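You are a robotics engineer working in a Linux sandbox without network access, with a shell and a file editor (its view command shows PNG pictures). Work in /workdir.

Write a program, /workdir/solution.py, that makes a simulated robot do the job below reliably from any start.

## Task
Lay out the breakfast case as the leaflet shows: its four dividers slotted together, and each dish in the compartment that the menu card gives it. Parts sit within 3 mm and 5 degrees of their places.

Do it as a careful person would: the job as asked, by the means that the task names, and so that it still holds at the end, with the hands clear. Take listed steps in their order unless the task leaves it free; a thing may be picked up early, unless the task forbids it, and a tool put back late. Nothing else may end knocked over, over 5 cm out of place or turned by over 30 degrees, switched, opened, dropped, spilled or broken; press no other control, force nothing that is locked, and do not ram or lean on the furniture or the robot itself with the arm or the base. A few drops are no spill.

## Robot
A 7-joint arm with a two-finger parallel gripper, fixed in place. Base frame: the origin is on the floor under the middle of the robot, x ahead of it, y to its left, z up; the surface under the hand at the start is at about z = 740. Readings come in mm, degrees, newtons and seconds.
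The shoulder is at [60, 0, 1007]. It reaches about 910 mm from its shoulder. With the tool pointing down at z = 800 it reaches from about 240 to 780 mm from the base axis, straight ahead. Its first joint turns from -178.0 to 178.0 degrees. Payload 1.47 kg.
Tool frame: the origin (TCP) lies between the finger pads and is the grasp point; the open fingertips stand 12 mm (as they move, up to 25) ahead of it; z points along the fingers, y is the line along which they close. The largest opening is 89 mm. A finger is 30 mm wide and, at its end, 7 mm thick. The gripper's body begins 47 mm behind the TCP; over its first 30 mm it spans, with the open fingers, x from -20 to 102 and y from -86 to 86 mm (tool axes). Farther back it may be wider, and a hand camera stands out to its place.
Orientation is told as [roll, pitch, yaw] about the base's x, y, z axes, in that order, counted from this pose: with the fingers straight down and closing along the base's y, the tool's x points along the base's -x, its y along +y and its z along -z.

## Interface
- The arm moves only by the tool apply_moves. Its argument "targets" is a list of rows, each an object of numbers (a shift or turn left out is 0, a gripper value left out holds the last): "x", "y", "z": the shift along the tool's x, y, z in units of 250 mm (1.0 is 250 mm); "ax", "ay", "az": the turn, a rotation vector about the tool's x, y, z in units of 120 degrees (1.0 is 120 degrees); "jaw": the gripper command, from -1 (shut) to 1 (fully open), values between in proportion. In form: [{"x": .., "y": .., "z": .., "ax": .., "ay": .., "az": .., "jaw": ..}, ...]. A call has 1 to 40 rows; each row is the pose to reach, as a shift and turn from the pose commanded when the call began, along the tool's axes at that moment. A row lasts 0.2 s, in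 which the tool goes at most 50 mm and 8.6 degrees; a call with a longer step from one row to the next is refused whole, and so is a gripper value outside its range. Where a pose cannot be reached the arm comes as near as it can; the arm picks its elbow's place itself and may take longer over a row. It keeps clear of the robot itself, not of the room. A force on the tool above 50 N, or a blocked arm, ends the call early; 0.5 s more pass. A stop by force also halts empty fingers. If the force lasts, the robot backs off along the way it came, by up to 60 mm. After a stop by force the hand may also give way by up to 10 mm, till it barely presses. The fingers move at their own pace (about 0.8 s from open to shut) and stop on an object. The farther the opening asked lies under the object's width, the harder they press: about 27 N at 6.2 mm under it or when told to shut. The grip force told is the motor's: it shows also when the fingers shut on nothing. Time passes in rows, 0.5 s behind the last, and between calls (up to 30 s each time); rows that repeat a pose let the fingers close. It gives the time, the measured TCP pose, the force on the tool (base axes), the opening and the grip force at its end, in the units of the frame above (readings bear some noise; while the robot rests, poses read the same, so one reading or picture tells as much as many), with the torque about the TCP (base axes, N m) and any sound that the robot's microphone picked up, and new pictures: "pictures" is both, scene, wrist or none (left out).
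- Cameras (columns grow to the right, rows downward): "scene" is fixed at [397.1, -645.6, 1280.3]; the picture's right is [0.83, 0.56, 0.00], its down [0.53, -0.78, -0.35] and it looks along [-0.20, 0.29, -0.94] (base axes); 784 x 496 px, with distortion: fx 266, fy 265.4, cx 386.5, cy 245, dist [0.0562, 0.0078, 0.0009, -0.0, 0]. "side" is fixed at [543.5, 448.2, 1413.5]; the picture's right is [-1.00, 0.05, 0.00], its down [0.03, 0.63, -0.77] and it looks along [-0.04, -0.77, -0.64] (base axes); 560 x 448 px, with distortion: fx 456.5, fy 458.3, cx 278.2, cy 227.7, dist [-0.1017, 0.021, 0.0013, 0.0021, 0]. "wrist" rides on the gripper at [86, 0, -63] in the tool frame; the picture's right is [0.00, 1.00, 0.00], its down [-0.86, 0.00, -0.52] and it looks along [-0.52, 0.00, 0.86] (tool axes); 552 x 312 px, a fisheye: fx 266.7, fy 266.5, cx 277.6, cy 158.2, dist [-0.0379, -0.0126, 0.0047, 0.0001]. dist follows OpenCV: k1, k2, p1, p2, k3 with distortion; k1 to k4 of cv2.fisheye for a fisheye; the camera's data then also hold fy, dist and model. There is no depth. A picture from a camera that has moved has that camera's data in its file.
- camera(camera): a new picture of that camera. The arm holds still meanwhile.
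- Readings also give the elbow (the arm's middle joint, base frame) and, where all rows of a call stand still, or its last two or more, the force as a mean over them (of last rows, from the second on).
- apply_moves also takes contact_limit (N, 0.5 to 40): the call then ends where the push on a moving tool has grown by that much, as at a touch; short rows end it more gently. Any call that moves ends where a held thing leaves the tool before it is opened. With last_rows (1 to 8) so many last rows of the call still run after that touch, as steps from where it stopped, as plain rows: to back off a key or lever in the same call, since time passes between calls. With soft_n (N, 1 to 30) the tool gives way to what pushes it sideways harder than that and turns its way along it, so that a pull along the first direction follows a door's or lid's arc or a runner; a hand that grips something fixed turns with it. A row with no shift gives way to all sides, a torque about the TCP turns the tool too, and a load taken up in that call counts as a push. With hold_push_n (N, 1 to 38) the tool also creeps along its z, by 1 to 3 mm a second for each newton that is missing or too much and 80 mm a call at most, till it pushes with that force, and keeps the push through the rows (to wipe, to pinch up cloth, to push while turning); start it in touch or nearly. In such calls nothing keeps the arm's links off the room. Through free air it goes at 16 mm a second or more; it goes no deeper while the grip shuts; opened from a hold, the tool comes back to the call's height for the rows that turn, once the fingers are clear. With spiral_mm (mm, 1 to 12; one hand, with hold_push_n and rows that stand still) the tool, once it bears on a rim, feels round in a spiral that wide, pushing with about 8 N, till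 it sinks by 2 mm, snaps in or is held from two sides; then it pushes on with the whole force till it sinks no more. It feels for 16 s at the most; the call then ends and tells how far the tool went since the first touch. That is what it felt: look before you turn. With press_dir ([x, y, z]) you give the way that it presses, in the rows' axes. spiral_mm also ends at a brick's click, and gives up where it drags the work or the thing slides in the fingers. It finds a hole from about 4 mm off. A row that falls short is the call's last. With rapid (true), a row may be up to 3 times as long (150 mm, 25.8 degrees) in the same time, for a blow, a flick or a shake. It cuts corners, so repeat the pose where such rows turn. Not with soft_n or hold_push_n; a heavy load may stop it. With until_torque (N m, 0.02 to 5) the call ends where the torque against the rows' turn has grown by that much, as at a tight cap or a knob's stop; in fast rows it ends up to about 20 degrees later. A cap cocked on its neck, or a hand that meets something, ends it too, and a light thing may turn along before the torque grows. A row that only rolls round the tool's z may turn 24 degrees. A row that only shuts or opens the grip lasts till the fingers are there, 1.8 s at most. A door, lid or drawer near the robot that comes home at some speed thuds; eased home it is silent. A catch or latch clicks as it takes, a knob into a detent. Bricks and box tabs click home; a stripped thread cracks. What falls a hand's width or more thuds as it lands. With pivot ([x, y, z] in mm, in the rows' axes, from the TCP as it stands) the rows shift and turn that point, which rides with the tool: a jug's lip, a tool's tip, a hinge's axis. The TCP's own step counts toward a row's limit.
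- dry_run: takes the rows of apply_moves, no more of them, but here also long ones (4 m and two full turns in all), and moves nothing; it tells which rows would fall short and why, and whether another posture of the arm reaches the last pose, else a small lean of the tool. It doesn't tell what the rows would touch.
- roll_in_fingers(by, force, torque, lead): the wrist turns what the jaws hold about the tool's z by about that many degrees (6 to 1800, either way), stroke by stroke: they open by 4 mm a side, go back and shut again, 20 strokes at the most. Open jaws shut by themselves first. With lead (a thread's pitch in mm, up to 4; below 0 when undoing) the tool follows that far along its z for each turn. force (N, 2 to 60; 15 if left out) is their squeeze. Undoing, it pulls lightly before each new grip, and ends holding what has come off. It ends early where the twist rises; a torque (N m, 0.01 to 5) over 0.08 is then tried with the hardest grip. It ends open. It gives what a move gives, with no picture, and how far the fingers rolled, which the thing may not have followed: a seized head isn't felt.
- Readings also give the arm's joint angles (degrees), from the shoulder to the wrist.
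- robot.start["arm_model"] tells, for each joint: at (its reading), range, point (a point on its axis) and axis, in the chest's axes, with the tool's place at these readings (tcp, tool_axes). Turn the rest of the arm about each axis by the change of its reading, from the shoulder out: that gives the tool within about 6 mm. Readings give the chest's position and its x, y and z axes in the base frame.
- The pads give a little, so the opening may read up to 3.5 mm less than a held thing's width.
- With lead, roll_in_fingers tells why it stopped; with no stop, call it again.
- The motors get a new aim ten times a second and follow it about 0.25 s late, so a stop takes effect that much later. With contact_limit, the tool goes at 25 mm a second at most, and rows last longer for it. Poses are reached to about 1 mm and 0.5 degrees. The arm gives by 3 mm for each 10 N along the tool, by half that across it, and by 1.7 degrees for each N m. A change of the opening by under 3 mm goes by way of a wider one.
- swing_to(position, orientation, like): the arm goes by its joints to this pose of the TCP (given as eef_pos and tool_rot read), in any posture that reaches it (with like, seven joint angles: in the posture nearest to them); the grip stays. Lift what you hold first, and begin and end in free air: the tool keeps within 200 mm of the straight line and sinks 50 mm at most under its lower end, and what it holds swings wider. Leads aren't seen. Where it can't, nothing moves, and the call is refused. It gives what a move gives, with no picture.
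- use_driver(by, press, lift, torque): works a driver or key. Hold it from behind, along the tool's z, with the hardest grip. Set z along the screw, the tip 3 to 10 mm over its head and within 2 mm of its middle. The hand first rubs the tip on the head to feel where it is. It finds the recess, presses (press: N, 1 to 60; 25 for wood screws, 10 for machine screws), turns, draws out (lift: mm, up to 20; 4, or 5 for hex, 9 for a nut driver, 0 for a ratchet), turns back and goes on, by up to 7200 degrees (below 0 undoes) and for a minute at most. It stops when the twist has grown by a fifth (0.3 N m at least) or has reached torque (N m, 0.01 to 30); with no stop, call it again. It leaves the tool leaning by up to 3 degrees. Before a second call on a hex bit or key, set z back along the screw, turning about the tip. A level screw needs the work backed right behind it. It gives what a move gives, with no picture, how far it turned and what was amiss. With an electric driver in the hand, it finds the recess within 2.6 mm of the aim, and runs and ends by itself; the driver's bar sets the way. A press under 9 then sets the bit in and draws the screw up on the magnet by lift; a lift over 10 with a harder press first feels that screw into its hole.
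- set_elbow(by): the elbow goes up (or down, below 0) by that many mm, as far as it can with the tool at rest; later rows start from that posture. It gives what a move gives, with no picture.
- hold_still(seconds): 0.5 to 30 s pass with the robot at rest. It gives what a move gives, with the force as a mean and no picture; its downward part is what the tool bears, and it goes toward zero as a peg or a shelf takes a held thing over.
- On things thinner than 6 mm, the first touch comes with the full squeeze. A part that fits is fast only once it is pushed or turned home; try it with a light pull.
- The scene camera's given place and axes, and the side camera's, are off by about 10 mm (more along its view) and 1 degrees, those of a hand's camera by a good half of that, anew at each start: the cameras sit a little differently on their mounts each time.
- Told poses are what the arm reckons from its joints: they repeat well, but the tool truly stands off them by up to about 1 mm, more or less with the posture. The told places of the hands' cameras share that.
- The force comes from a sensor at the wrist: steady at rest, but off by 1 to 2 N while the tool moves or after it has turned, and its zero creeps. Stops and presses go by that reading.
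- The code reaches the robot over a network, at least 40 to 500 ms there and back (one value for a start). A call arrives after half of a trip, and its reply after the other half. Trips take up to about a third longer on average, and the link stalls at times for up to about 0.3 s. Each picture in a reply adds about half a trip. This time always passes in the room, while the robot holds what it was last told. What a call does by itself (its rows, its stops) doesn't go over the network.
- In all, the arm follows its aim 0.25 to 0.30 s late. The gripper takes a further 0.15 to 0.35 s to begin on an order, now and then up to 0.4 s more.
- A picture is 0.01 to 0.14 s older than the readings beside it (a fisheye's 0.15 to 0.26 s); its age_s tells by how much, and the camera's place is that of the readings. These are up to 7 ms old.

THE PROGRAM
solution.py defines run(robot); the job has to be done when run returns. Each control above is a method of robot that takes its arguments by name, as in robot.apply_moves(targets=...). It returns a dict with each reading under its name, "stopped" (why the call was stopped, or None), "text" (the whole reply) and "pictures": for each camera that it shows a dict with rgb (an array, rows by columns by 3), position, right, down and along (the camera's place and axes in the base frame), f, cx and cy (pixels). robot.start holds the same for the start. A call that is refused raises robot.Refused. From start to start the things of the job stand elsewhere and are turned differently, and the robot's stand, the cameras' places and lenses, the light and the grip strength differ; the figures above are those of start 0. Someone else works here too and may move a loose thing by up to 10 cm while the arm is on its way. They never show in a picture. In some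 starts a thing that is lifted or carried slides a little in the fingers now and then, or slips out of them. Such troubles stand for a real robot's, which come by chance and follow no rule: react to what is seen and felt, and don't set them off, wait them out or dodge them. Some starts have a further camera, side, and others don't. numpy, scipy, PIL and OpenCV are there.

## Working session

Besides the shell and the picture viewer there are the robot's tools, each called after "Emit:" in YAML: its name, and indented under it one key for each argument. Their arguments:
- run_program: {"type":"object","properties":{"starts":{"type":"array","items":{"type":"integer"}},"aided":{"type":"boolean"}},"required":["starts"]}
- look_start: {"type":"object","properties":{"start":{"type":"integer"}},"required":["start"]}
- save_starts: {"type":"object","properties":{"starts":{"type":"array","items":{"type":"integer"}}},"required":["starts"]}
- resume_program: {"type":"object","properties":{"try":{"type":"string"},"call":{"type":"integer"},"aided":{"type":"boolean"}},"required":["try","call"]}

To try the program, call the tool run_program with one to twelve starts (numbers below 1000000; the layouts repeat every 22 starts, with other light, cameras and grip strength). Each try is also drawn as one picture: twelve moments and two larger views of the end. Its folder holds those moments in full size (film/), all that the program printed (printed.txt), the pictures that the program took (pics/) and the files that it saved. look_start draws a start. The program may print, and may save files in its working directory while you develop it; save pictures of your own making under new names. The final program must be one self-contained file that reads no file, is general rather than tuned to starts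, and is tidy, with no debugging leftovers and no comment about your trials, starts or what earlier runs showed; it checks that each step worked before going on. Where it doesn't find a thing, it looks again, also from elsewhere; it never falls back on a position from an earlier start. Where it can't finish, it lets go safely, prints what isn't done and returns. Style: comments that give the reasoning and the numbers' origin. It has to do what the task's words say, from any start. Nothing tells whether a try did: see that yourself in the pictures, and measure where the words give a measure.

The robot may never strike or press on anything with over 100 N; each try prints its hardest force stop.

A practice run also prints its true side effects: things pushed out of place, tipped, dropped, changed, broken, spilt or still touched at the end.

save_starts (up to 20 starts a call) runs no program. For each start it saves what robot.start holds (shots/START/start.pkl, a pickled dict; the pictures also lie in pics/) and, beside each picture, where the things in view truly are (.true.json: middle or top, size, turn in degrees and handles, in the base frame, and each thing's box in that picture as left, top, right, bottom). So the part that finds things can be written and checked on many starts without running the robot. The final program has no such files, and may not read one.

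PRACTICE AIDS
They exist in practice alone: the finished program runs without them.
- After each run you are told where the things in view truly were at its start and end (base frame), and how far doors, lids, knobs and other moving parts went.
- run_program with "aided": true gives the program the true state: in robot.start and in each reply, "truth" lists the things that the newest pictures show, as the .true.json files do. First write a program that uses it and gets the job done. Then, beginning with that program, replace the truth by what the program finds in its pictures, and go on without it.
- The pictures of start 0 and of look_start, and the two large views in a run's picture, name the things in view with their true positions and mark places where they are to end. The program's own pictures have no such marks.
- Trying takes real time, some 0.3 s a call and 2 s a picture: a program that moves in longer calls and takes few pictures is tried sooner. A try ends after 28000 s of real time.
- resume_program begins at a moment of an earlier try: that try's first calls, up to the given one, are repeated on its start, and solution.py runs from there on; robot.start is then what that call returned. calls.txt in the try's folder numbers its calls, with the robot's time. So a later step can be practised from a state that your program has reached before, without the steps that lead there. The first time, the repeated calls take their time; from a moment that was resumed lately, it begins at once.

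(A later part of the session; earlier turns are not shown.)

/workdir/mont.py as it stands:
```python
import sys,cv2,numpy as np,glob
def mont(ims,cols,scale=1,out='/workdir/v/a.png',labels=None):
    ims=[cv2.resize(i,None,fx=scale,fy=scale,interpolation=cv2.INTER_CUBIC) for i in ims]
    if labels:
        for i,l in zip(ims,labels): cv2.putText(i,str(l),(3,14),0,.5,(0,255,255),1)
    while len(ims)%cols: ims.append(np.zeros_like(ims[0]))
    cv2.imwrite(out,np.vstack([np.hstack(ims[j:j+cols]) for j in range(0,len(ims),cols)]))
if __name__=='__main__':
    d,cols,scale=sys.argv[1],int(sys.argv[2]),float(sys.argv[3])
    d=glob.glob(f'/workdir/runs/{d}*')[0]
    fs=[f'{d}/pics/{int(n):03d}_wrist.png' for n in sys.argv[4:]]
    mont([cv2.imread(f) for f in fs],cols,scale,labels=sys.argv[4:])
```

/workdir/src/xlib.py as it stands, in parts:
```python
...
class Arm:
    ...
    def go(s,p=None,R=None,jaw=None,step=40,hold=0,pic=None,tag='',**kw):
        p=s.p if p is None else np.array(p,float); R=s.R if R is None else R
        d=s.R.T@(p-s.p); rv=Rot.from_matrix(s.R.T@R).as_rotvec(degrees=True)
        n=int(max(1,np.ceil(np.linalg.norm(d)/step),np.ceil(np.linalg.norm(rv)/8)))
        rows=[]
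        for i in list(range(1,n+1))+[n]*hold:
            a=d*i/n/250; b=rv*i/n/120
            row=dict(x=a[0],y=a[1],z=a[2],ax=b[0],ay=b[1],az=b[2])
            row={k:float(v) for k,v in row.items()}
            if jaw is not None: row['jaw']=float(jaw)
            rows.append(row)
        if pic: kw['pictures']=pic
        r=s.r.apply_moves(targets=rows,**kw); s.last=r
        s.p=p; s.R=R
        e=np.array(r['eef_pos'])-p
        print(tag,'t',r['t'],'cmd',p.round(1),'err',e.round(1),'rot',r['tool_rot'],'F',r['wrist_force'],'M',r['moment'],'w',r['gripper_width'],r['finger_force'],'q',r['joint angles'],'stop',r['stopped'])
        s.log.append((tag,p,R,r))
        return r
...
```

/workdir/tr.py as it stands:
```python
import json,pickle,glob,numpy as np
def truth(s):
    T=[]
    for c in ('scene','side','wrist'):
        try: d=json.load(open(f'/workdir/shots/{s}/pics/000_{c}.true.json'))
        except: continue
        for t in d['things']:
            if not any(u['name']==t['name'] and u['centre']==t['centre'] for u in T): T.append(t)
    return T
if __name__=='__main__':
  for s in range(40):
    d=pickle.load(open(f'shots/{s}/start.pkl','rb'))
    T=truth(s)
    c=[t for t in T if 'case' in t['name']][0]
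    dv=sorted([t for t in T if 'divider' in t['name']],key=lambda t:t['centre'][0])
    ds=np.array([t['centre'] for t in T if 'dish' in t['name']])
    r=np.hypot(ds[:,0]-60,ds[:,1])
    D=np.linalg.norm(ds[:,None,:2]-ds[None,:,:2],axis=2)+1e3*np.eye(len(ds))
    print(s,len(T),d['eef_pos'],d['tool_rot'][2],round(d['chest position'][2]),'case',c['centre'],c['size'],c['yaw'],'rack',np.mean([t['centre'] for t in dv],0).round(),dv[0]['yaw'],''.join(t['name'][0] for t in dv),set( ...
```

View /workdir/v/a.png

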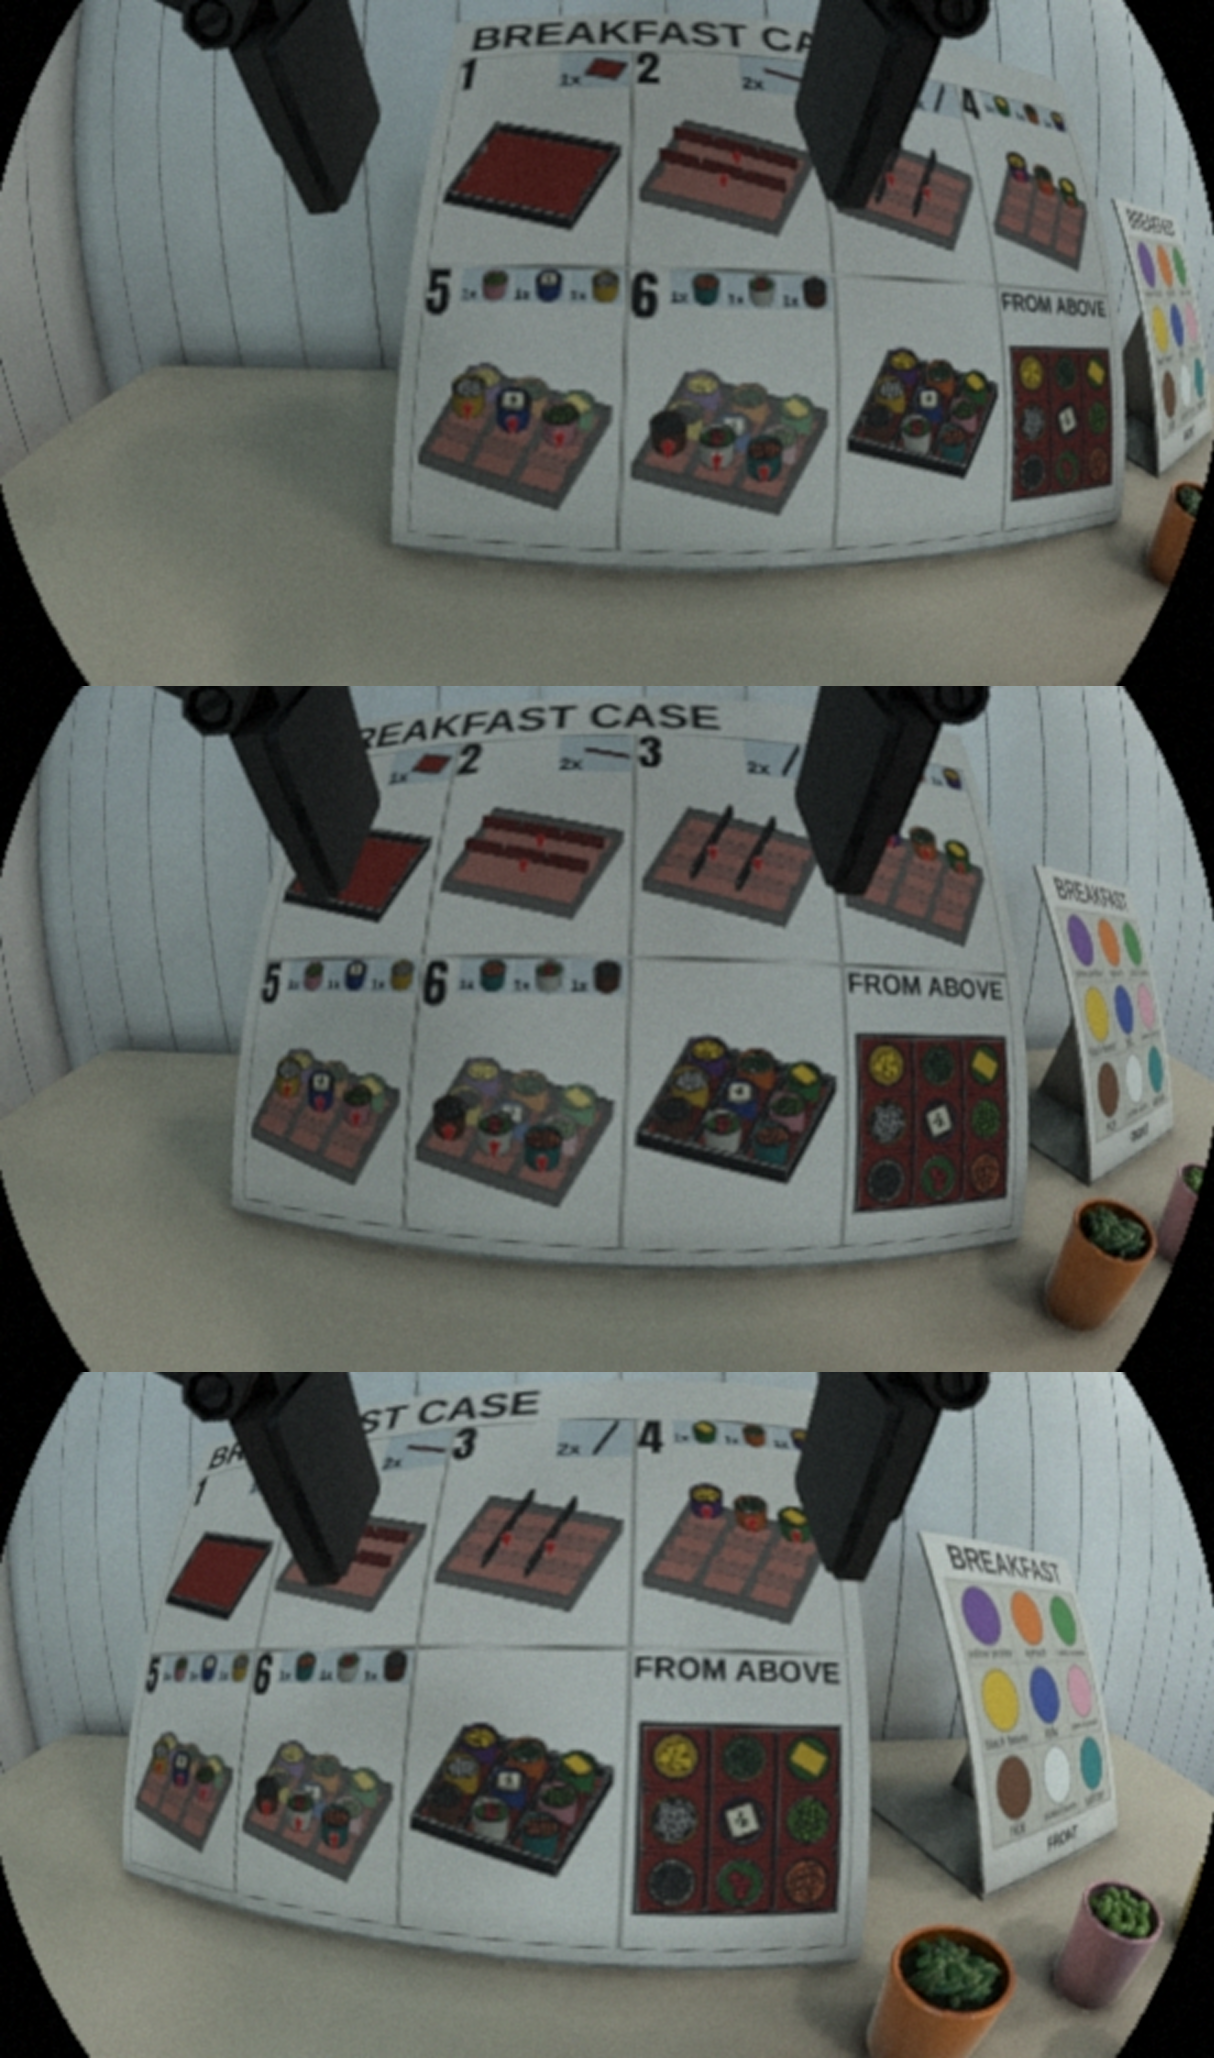

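View /workdir/v/b.png

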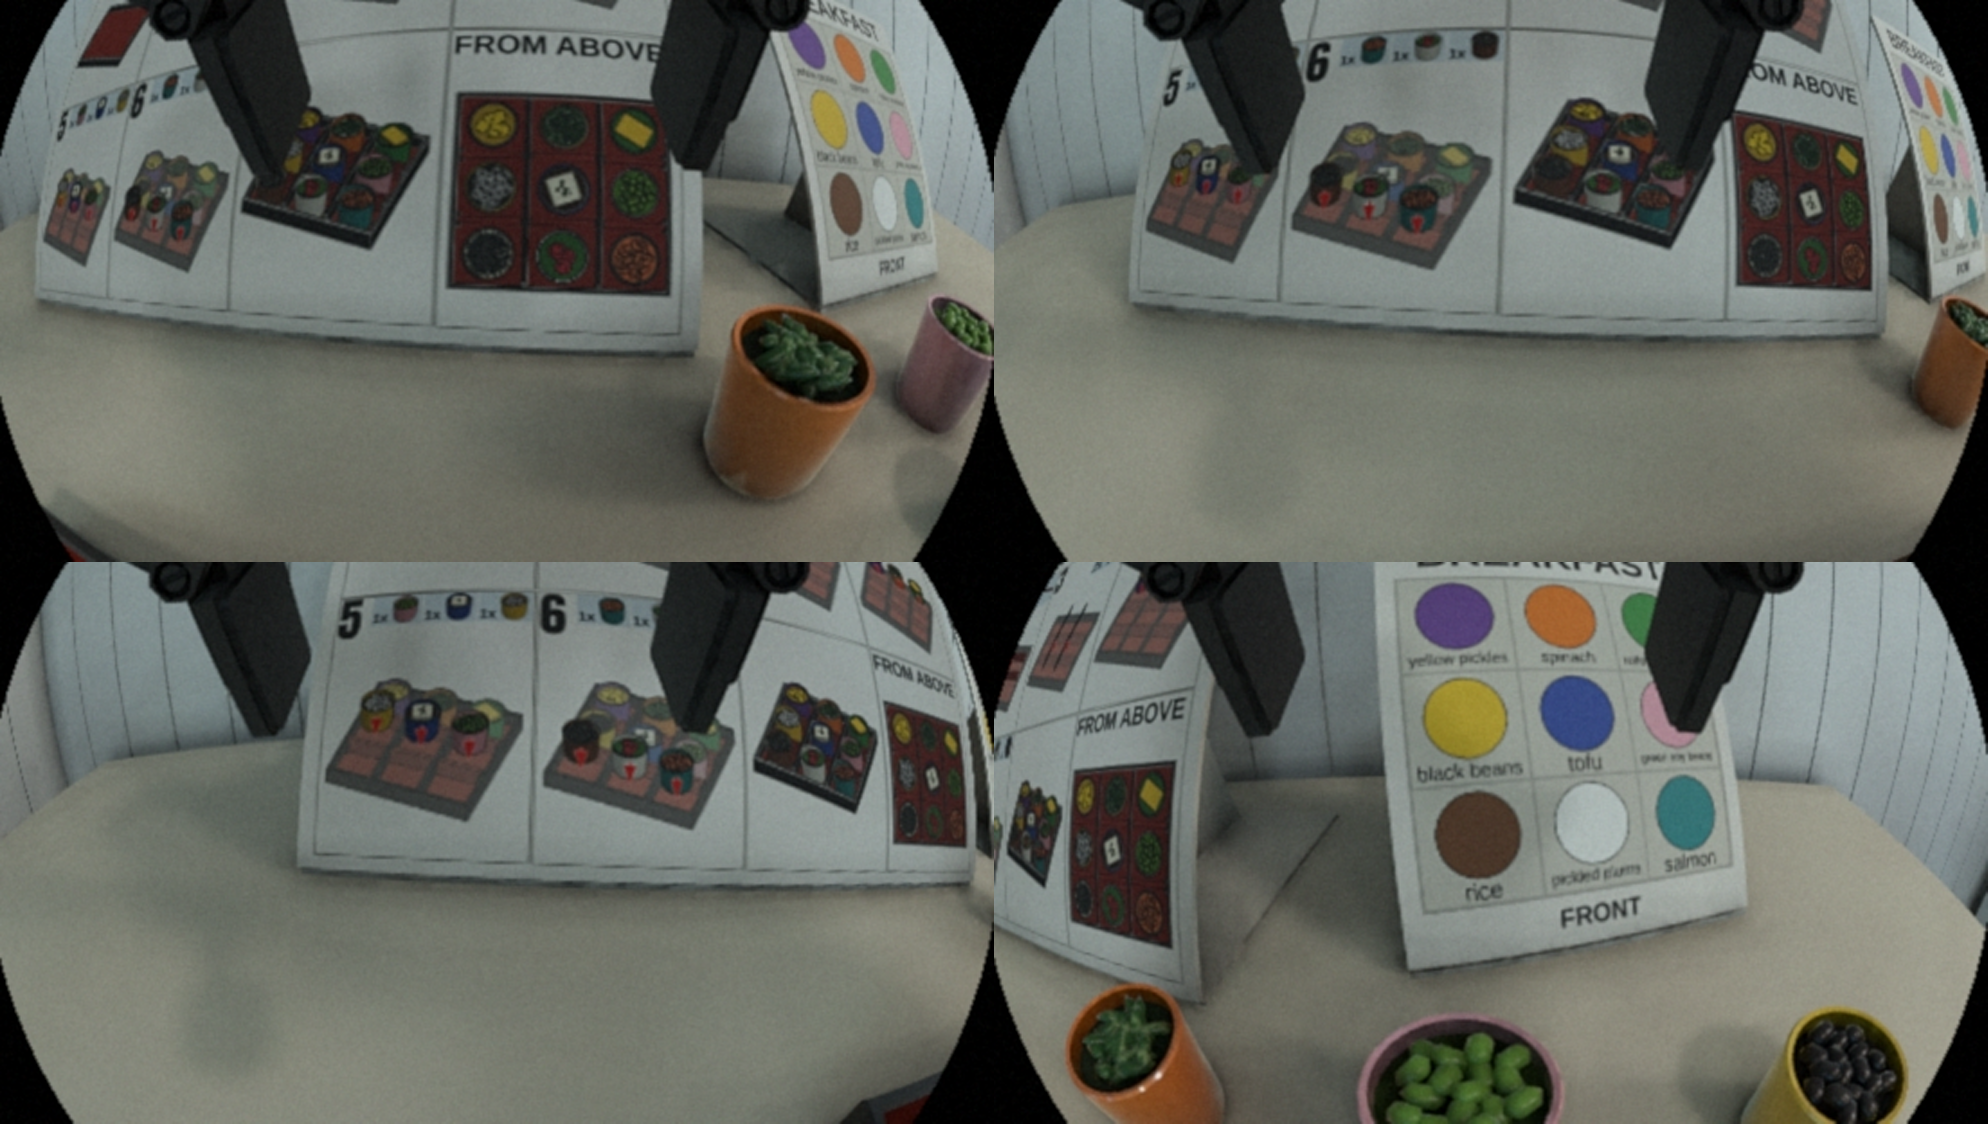

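View /workdir/v/c.png

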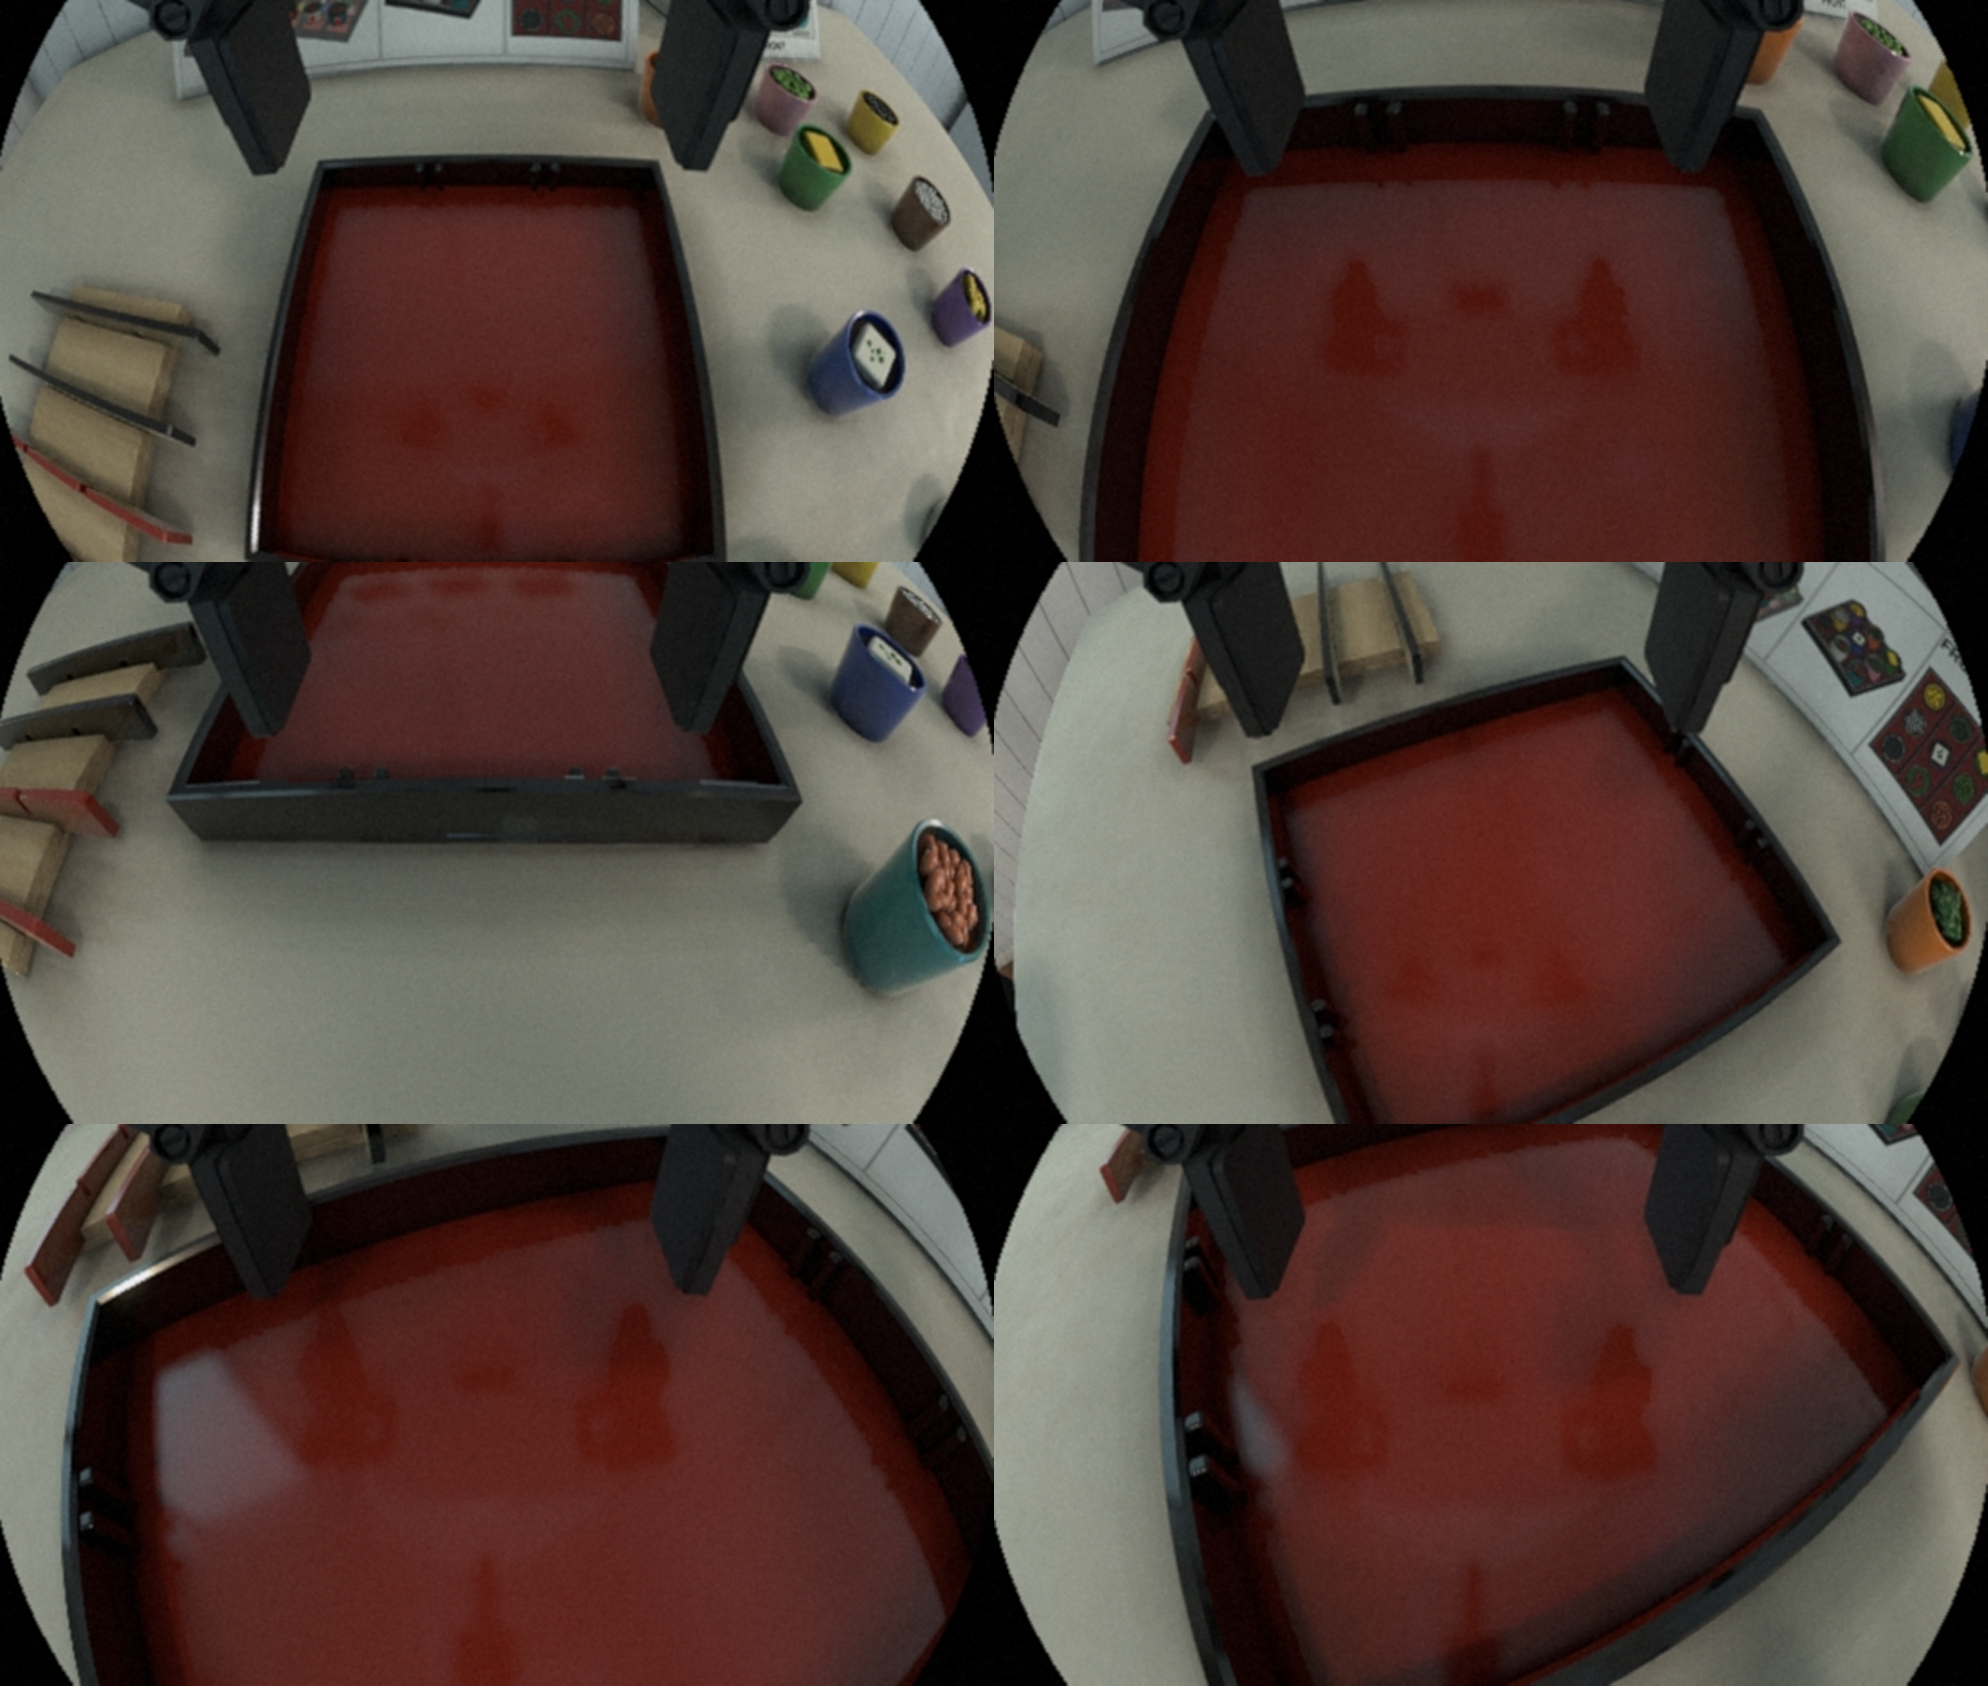

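```bash
cd /workdir; cat > reach.py <<'E'
from tr import *
import cv2
m=pickle.load(open('shots/0/start.pkl','rb'))['arm_model']
P=np.array(m['point']); print(np.linalg.norm(P[3]-P[1]),np.linalg.norm(P[5]-P[3]),P[6]-P[5],np.array(m['tcp'])-P[5])
tiles=[]
for s in range(22):
    T=truth(s)
    out=[]
    for t in sorted([t for t in T if 'divider' in t['name'] and 'holder' not in t['name']],key=lambda t:np.hypot(t['centre'][0]-60,t['centre'][1])):
        p=np.array(t['centre'][:2])-[60,0]; a=np.radians(t['yaw']); u=np.array([np.cos(a),np.sin(a)])
        if u@p<0:u=-u
        need=None
        for th in range(0,61,2):
            w=p-u*247*np.sin(np.radians(th))
            if np.linalg.norm(w)<708: need=th;break
        out.append((int(np.linalg.norm(p)),need))
    c=[t for t in T if 'case' in t['name']][0]
    a=np.radians(c['yaw']); R=np.array([[np.cos(a),-np.sin(a)],[np.sin(a),np.cos(a)]])
    cr=max(np.linalg.norm(np.array(c['centre'][:2])-[60,0]+R@[i*72,j*66]) for i in(-1,1) for j in (-1,1))
    print(s,out,'cell',int(cr),'dishes',sorted(int(np.hypot(t['centre'][0]-60,t['centre'][1])) for t in T if 'dish' in t['name'])[-4:])
    im=np.full((300,480,3),255,np.uint8); k=.3
    f=lambda p:(int(240-p[1]*k),int(290-p[0]*k))
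    cv2.circle(im,f((60,0)),int(708*k),(200,200,200));cv2.circle(im,f((60,0)),5,(0,0,0))
    for t in T:
        if 'dish' in t['name']: cv2.circle(im,f(t['centre']),int(26*k),(0,128,0),1,16)
        else:
            a=np.radians(t['yaw']); R=np.array([[np.cos(a),-np.sin(a)],[np.sin(a),np.cos(a)]])
            cv2.polylines(im,[np.array([f(t['centre'][:2]+R@(np.array(t['size'][:2])*q/2)) for q in ((1,1),(1,-1),(-1,-1),(-1,1))])],True,(0,0,200) if 'red' in t['name'] else (0,0,0),1,16)
    cv2.putText(im,str(s),(5,20),0,.6,(0,0,0)); cv2.rectangle(im,(0,0),(479,299),(0,0,0)); tiles.append(im)
from mont import mont
mont(tiles,4)
for s in range(40):
    d=pickle.load(open(f'shots/{s}/start.pkl','rb')); print(s,d['joint angles'],{k:v['position'].round().tolist() for k,v in d['pictures'].items() if k!='wrist'},[d['pictures']['wrist'][k] for k in('f','cx','cy')])
E
python3 reach.py
```

```text
297.6373128490445 351.16379369177565 [ 17.9 -73.9 -97. ] [  17.9  -73.9 -246.8]
0 [(599, 0), (631, 0), (665, 0), (702, 0)] cell 706 dishes [562, 649, 689, 740]
1 [(512, 0), (540, 0), (571, 0), (606, 0)] cell 572 dishes [583, 648, 664, 686]
2 [(572, 0), (621, 0), (670, 0), (719, 10)] cell 530 dishes [628, 666, 682, 709]
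3 [(607, 0), (633, 0), (662, 0), (692, 0)] cell 652 dishes [589, 649, 659, 677]
4 [(654, 0), (702, 0), (751, None), (801, None)] cell 663 dishes [481, 585, 602, 604]
5 [(691, 0), (726, 8), (763, 22), (802, 44)] cell 700 dishes [558, 565, 648, 663]
6 [(655, 0), (673, 0), (696, 0), (721, 4)] cell 483 dishes [632, 652, 662, 686]
7 [(708, 2), (722, 4), (740, 10), (761, 16)] cell 690 dishes [523, 650, 654, 660]
8 [(605, 0), (651, 0), (698, 0), (746, 34)] cell 526 dishes [625, 683, 695, 726]
9 [(688, 0), (711, 2), (737, 10), (765, 18)] cell 725 dishes [602, 660, 734, 739]
10 [(533, 0), (572, 0), (612, 0), (654, 0)] cell 642 dishes [610, 670, 674, 742]
11 [(625, 0), (657, 0), (692, 0), (728, 8)] cell 595 dishes [614, 671, 707, 761]
12 [(593, 0), (631, 0), (672, 0), (713, 4)] cell 652 dishes [557, 640, 677, 681]
13 [(523, 0), (562, 0), (603, 0), (645, 0)] cell 655 dishes [538, 556, 628, 657]
14 [(567, 0), (616, 0), (665, 0), (715, 8)] cell 666 dishes [532, 583, 676, 679]
15 [(489, 0), (535, 0), (582, 0), (630, 0)] cell 626 dishes [582, 615, 678, 693]
16 [(600, 0), (647, 0), (695, 0), (744, 34)] cell 716 dishes [633, 654, 710, 741]
17 [(653, 0), (701, 0), (750, 58), (799, None)] cell 687 dishes [534, 582, 630, 652]
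18 [(598, 0), (629, 0), (663, 0), (698, 0)] cell 739 dishes [673, 694, 780, 821]
19 [(550, 0), (588, 0), (629, 0), (672, 0)] cell 582 dishes [601, 622, 651, 699]
20 [(668, 0), (697, 0), (729, 8), (762, 18)] cell 665 dishes [605, 671, 676, 687]
21 [(618, 0), (624, 0), (635, 0), (650, 0)] cell 473 dishes [573, 598, 666, 680]
0 [-76.5, -3.3, 0.1, 116.3, 0.0, 67.0, 103.7] {'scene': [397.0, -646.0, 1280.0], 'side': [544.0, 448.0, 1414.0]} [266.7, 277.6, 158.2]
1 [79.5, -50.2, -48.7, 125.2, -35.3, 92.6, -138.4] {'scene': [404.0, -489.0, 1285.0], 'side': [45.0, 584.0, 1660.0]} [266.7, 277.6, 158.2]
2 [-33.5, -1.8, -0.1, 102.7, 0.0, 79.1, 146.4] {'scene': [399.0, 639.0, 1444.0], 'side': [-89.0, -486.0, 1398.0]} [266.7, 277.6, 158.2]
3 [47.6, -13.3, -11.5, 114.1, -2.6, 79.0, -143.0] {'scene': [231.0, -496.0, 1445.0], 'side': [10.0, -501.0, 1539.0]} [266.7, 277.6, 158.2]
4 [65.3, -49.1, -38.1, 125.1, -28.0, 96.3, -145.2] {'scene': [404.0, -490.0, 1284.0], 'side': [133.0, 698.0, 1584.0]} [266.7, 277.6, 158.2]
5 [61.1, -6.2, 0.6, 111.5, 0.1, 74.7, -118.3] {'scene': [395.0, -492.0, 1443.0], 'side': [15.0, -510.0, 1426.0]} [266.7, 277.6, 158.2]
6 [60.6, -13.9, -0.6, 123.4, -0.2, 70.5, -120.0] {'scene': [394.0, -492.0, 1284.0], 'side': [291.0, -678.0, 1406.0]} [266.7, 277.6, 158.2]
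7 [57.7, -29.5, -0.8, 141.8, -0.4, 67.7, -122.8] {'scene': [406.0, -639.0, 1446.0], 'side': [-42.0, -1022.0, 1982.0]} [266.7, 277.6, 158.2]
8 [59.9, -37.2, -23.0, 133.2, -13.8, 82.0, -136.8] {'scene': [395.0, -495.0, 1441.0], 'side': [-93.0, -417.0, 1349.0]} [266.7, 277.6, 158.2]
9 [88.8, -34.9, -69.3, 118.9, -33.3, 77.4, -148.2] {'scene': [51.0, -494.0, 1441.0], 'side': [-271.0, -693.0, 1500.0]} [266.7, 277.6, 158.2]
10 [52.3, -40.8, -39.5, 128.6, -24.7, 85.5, -157.6] {'scene': [398.0, 492.0, 1282.0], 'side': [876.0, 478.0, 1664.0]} [266.7, 277.6, 158.2]
11 [-93.6, -48.1, 61.6, 118.2, 40.9, 89.9, 137.2] {'scene': [406.0, -639.0, 1285.0], 'side': [531.0, 588.0, 1625.0]} [266.7, 277.6, 158.2]
12 [31.1, 1.1, 3.8, 107.1, -0.1, 71.8, -145.1] {'scene': [395.0, -493.0, 1442.0], 'side': [179.0, -453.0, 1544.0]} [266.7, 277.6, 158.2]
13 [55.7, -26.3, -0.2, 133.5, -0.1, 72.8, -124.4] {'scene': [402.0, 640.0, 1443.0], 'side': [144.0, -837.0, 1650.0]} [266.7, 277.6, 158.2]
14 [94.9, -34.6, -63.2, 125.7, -31.8, 74.2, -134.1] {'scene': [396.0, -642.0, 1442.0], 'side': [147.0, 754.0, 1493.0]} [266.7, 277.6, 158.2]
15 [86.5, -41.4, -49.3, 118.1, -30.1, 91.5, -135.5] {'scene': [401.0, -489.0, 1284.0], 'side': [292.0, -631.0, 1543.0]} [266.7, 277.6, 158.2]
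16 [-42.3, -14.2, 14.3, 113.8, 3.5, 80.0, 151.0] {'scene': [224.0, -500.0, 1280.0], 'side': [-680.0, -564.0, 1536.0]} [266.7, 277.6, 158.2]
17 [44.2, 2.2, 1.5, 103.9, -0.1, 73.9, -134.3] {'scene': [406.0, -492.0, 1443.0], 'side': [167.0, -490.0, 1417.0]} [266.7, 277.6, 158.2]
18 [-83.9, 3.6, -0.8, 105.6, 0.1, 70.8, 95.4] {'scene': [221.0, -642.0, 1282.0], 'side': [722.0, 216.0, 1657.0]} [266.7, 277.6, 158.2]
19 [50.8, 3.3, 0.9, 93.0, -0.1, 83.7, -128.3] {'scene': [405.0, -490.0, 1284.0], 'side': [185.0, -400.0, 1661.0]} [266.7, 277.6, 158.2]
20 [54.1, -24.5, 0.4, 123.7, 0.2, 80.5, -125.5] {'scene': [398.0, -490.0, 1284.0], 'side': [176.0, -443.0, 1636.0]} [266.7, 277.6, 158.2]
21 [48.8, -4.7, 1.6, 113.1, 0.1, 71.6, -129.8] {'scene': [230.0, -492.0, 1286.0], 'side': [213.0, -441.0, 1538.0]} [266.7, 277.6, 158.2]
22 [-41.6, -13.2, 12.7, 119.3, 3.0, 73.6, 150.0] {'scene': [54.0, -641.0, 1283.0], 'side': [-148.0, -492.0, 1590.0]} [266.7, 277.6, 158.2]
23 [92.8, -34.7, -59.9, 120.7, -30.0, 80.0, -136.1] {'scene': [228.0, -496.0, 1443.0], 'side': [2.0, -615.0, 1412.0]} [266.7, 277.6, 158.2]
24 [-100.2, -50.7, 66.0, 124.4, 45.2, 84.4, 129.0] {'scene': [401.0, 490.0, 1283.0], 'side': [348.0, 687.0, 1527.0]} [266.7, 277.6, 158.2]
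25 [-28.1, -18.1, 5.6, 126.7, 1.8, 71.3, 156.6] {'scene': [408.0, 642.0, 1284.0], 'side': [-126.0, 611.0, 1394.0]} [266.7, 277.6, 158.2]
26 [38.6, 1.5, 2.1, 101.4, -0.1, 77.1, -139.3] {'scene': [395.0, -492.0, 1442.0], 'side': [12.0, -508.0, 1525.0]} [266.7, 277.6, 158.2]
27 [51.6, -17.2, 0.8, 121.5, 0.3, 75.5, -127.7] {'scene': [397.0, -490.0, 1443.0], 'side': [290.0, -653.0, 1379.0]} [266.7, 277.6, 158.2]
28 [70.4, -32.9, -34.0, 120.6, -17.7, 87.7, -138.5] {'scene': [396.0, -492.0, 1443.0], 'side': [231.0, -926.0, 1657.0]} [266.7, 277.6, 158.2]
29 [65.8, -37.1, -35.5, 125.9, -20.5, 86.1, -142.4] {'scene': [401.0, 495.0, 1440.0], 'side': [166.0, 683.0, 1624.0]} [266.7, 277.6, 158.2]
30 [32.4, 0.5, 2.6, 113.9, 0.0, 65.7, -145.1] {'scene': [54.0, -490.0, 1444.0], 'side': [40.0, -361.0, 1546.0]} [266.7, 277.6, 158.2]
31 [-46.4, -10.2, 14.6, 117.4, 2.6, 72.5, 147.4] {'scene': [59.0, -499.0, 1283.0], 'side': [-594.0, -843.0, 1595.0]} [266.7, 277.6, 158.2]
32 [71.1, -16.4, -40.0, 125.0, -11.3, 68.1, -143.5] {'scene': [229.0, -645.0, 1443.0], 'side': [155.0, -632.0, 1485.0]} [266.7, 277.6, 158.2]
33 [65.4, -26.6, -31.6, 130.7, -14.2, 72.9, -139.1] {'scene': [410.0, -493.0, 1286.0], 'side': [259.0, -457.0, 1674.0]} [266.7, 277.6, 158.2]
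34 [62.1, -32.6, -32.3, 138.7, -17.8, 70.6, -139.9] {'scene': [394.0, -643.0, 1443.0], 'side': [118.0, -561.0, 1905.0]} [266.7, 277.6, 158.2]
35 [-30.4, -5.0, 5.8, 106.8, 0.5, 78.2, 155.2] {'scene': [403.0, 641.0, 1443.0], 'side': [187.0, 471.0, 1621.0]} [266.7, 277.6, 158.2]
36 [34.3, 1.4, 3.2, 107.0, -0.1, 71.7, -142.6] {'scene': [401.0, -489.0, 1444.0], 'side': [94.0, -394.0, 1592.0]} [266.7, 277.6, 158.2]
37 [25.5, -4.0, 1.1, 103.9, 0.0, 80.1, -153.4] {'scene': [405.0, -640.0, 1444.0], 'side': [236.0, -627.0, 1525.0]} [266.7, 277.6, 158.2]
38 [74.3, -48.1, -53.9, 119.0, -37.1, 93.4, -150.8] {'scene': [59.0, -500.0, 1442.0], 'side': [746.0, 268.0, 1544.0]} [266.7, 277.6, 158.2]
39 [-98.4, -50.3, 63.9, 121.7, 43.8, 87.3, 131.4] {'scene': [220.0, 494.0, 1440.0], 'side': [-40.0, -376.0, 1375.0]} [266.7, 277.6, 158.2]
```

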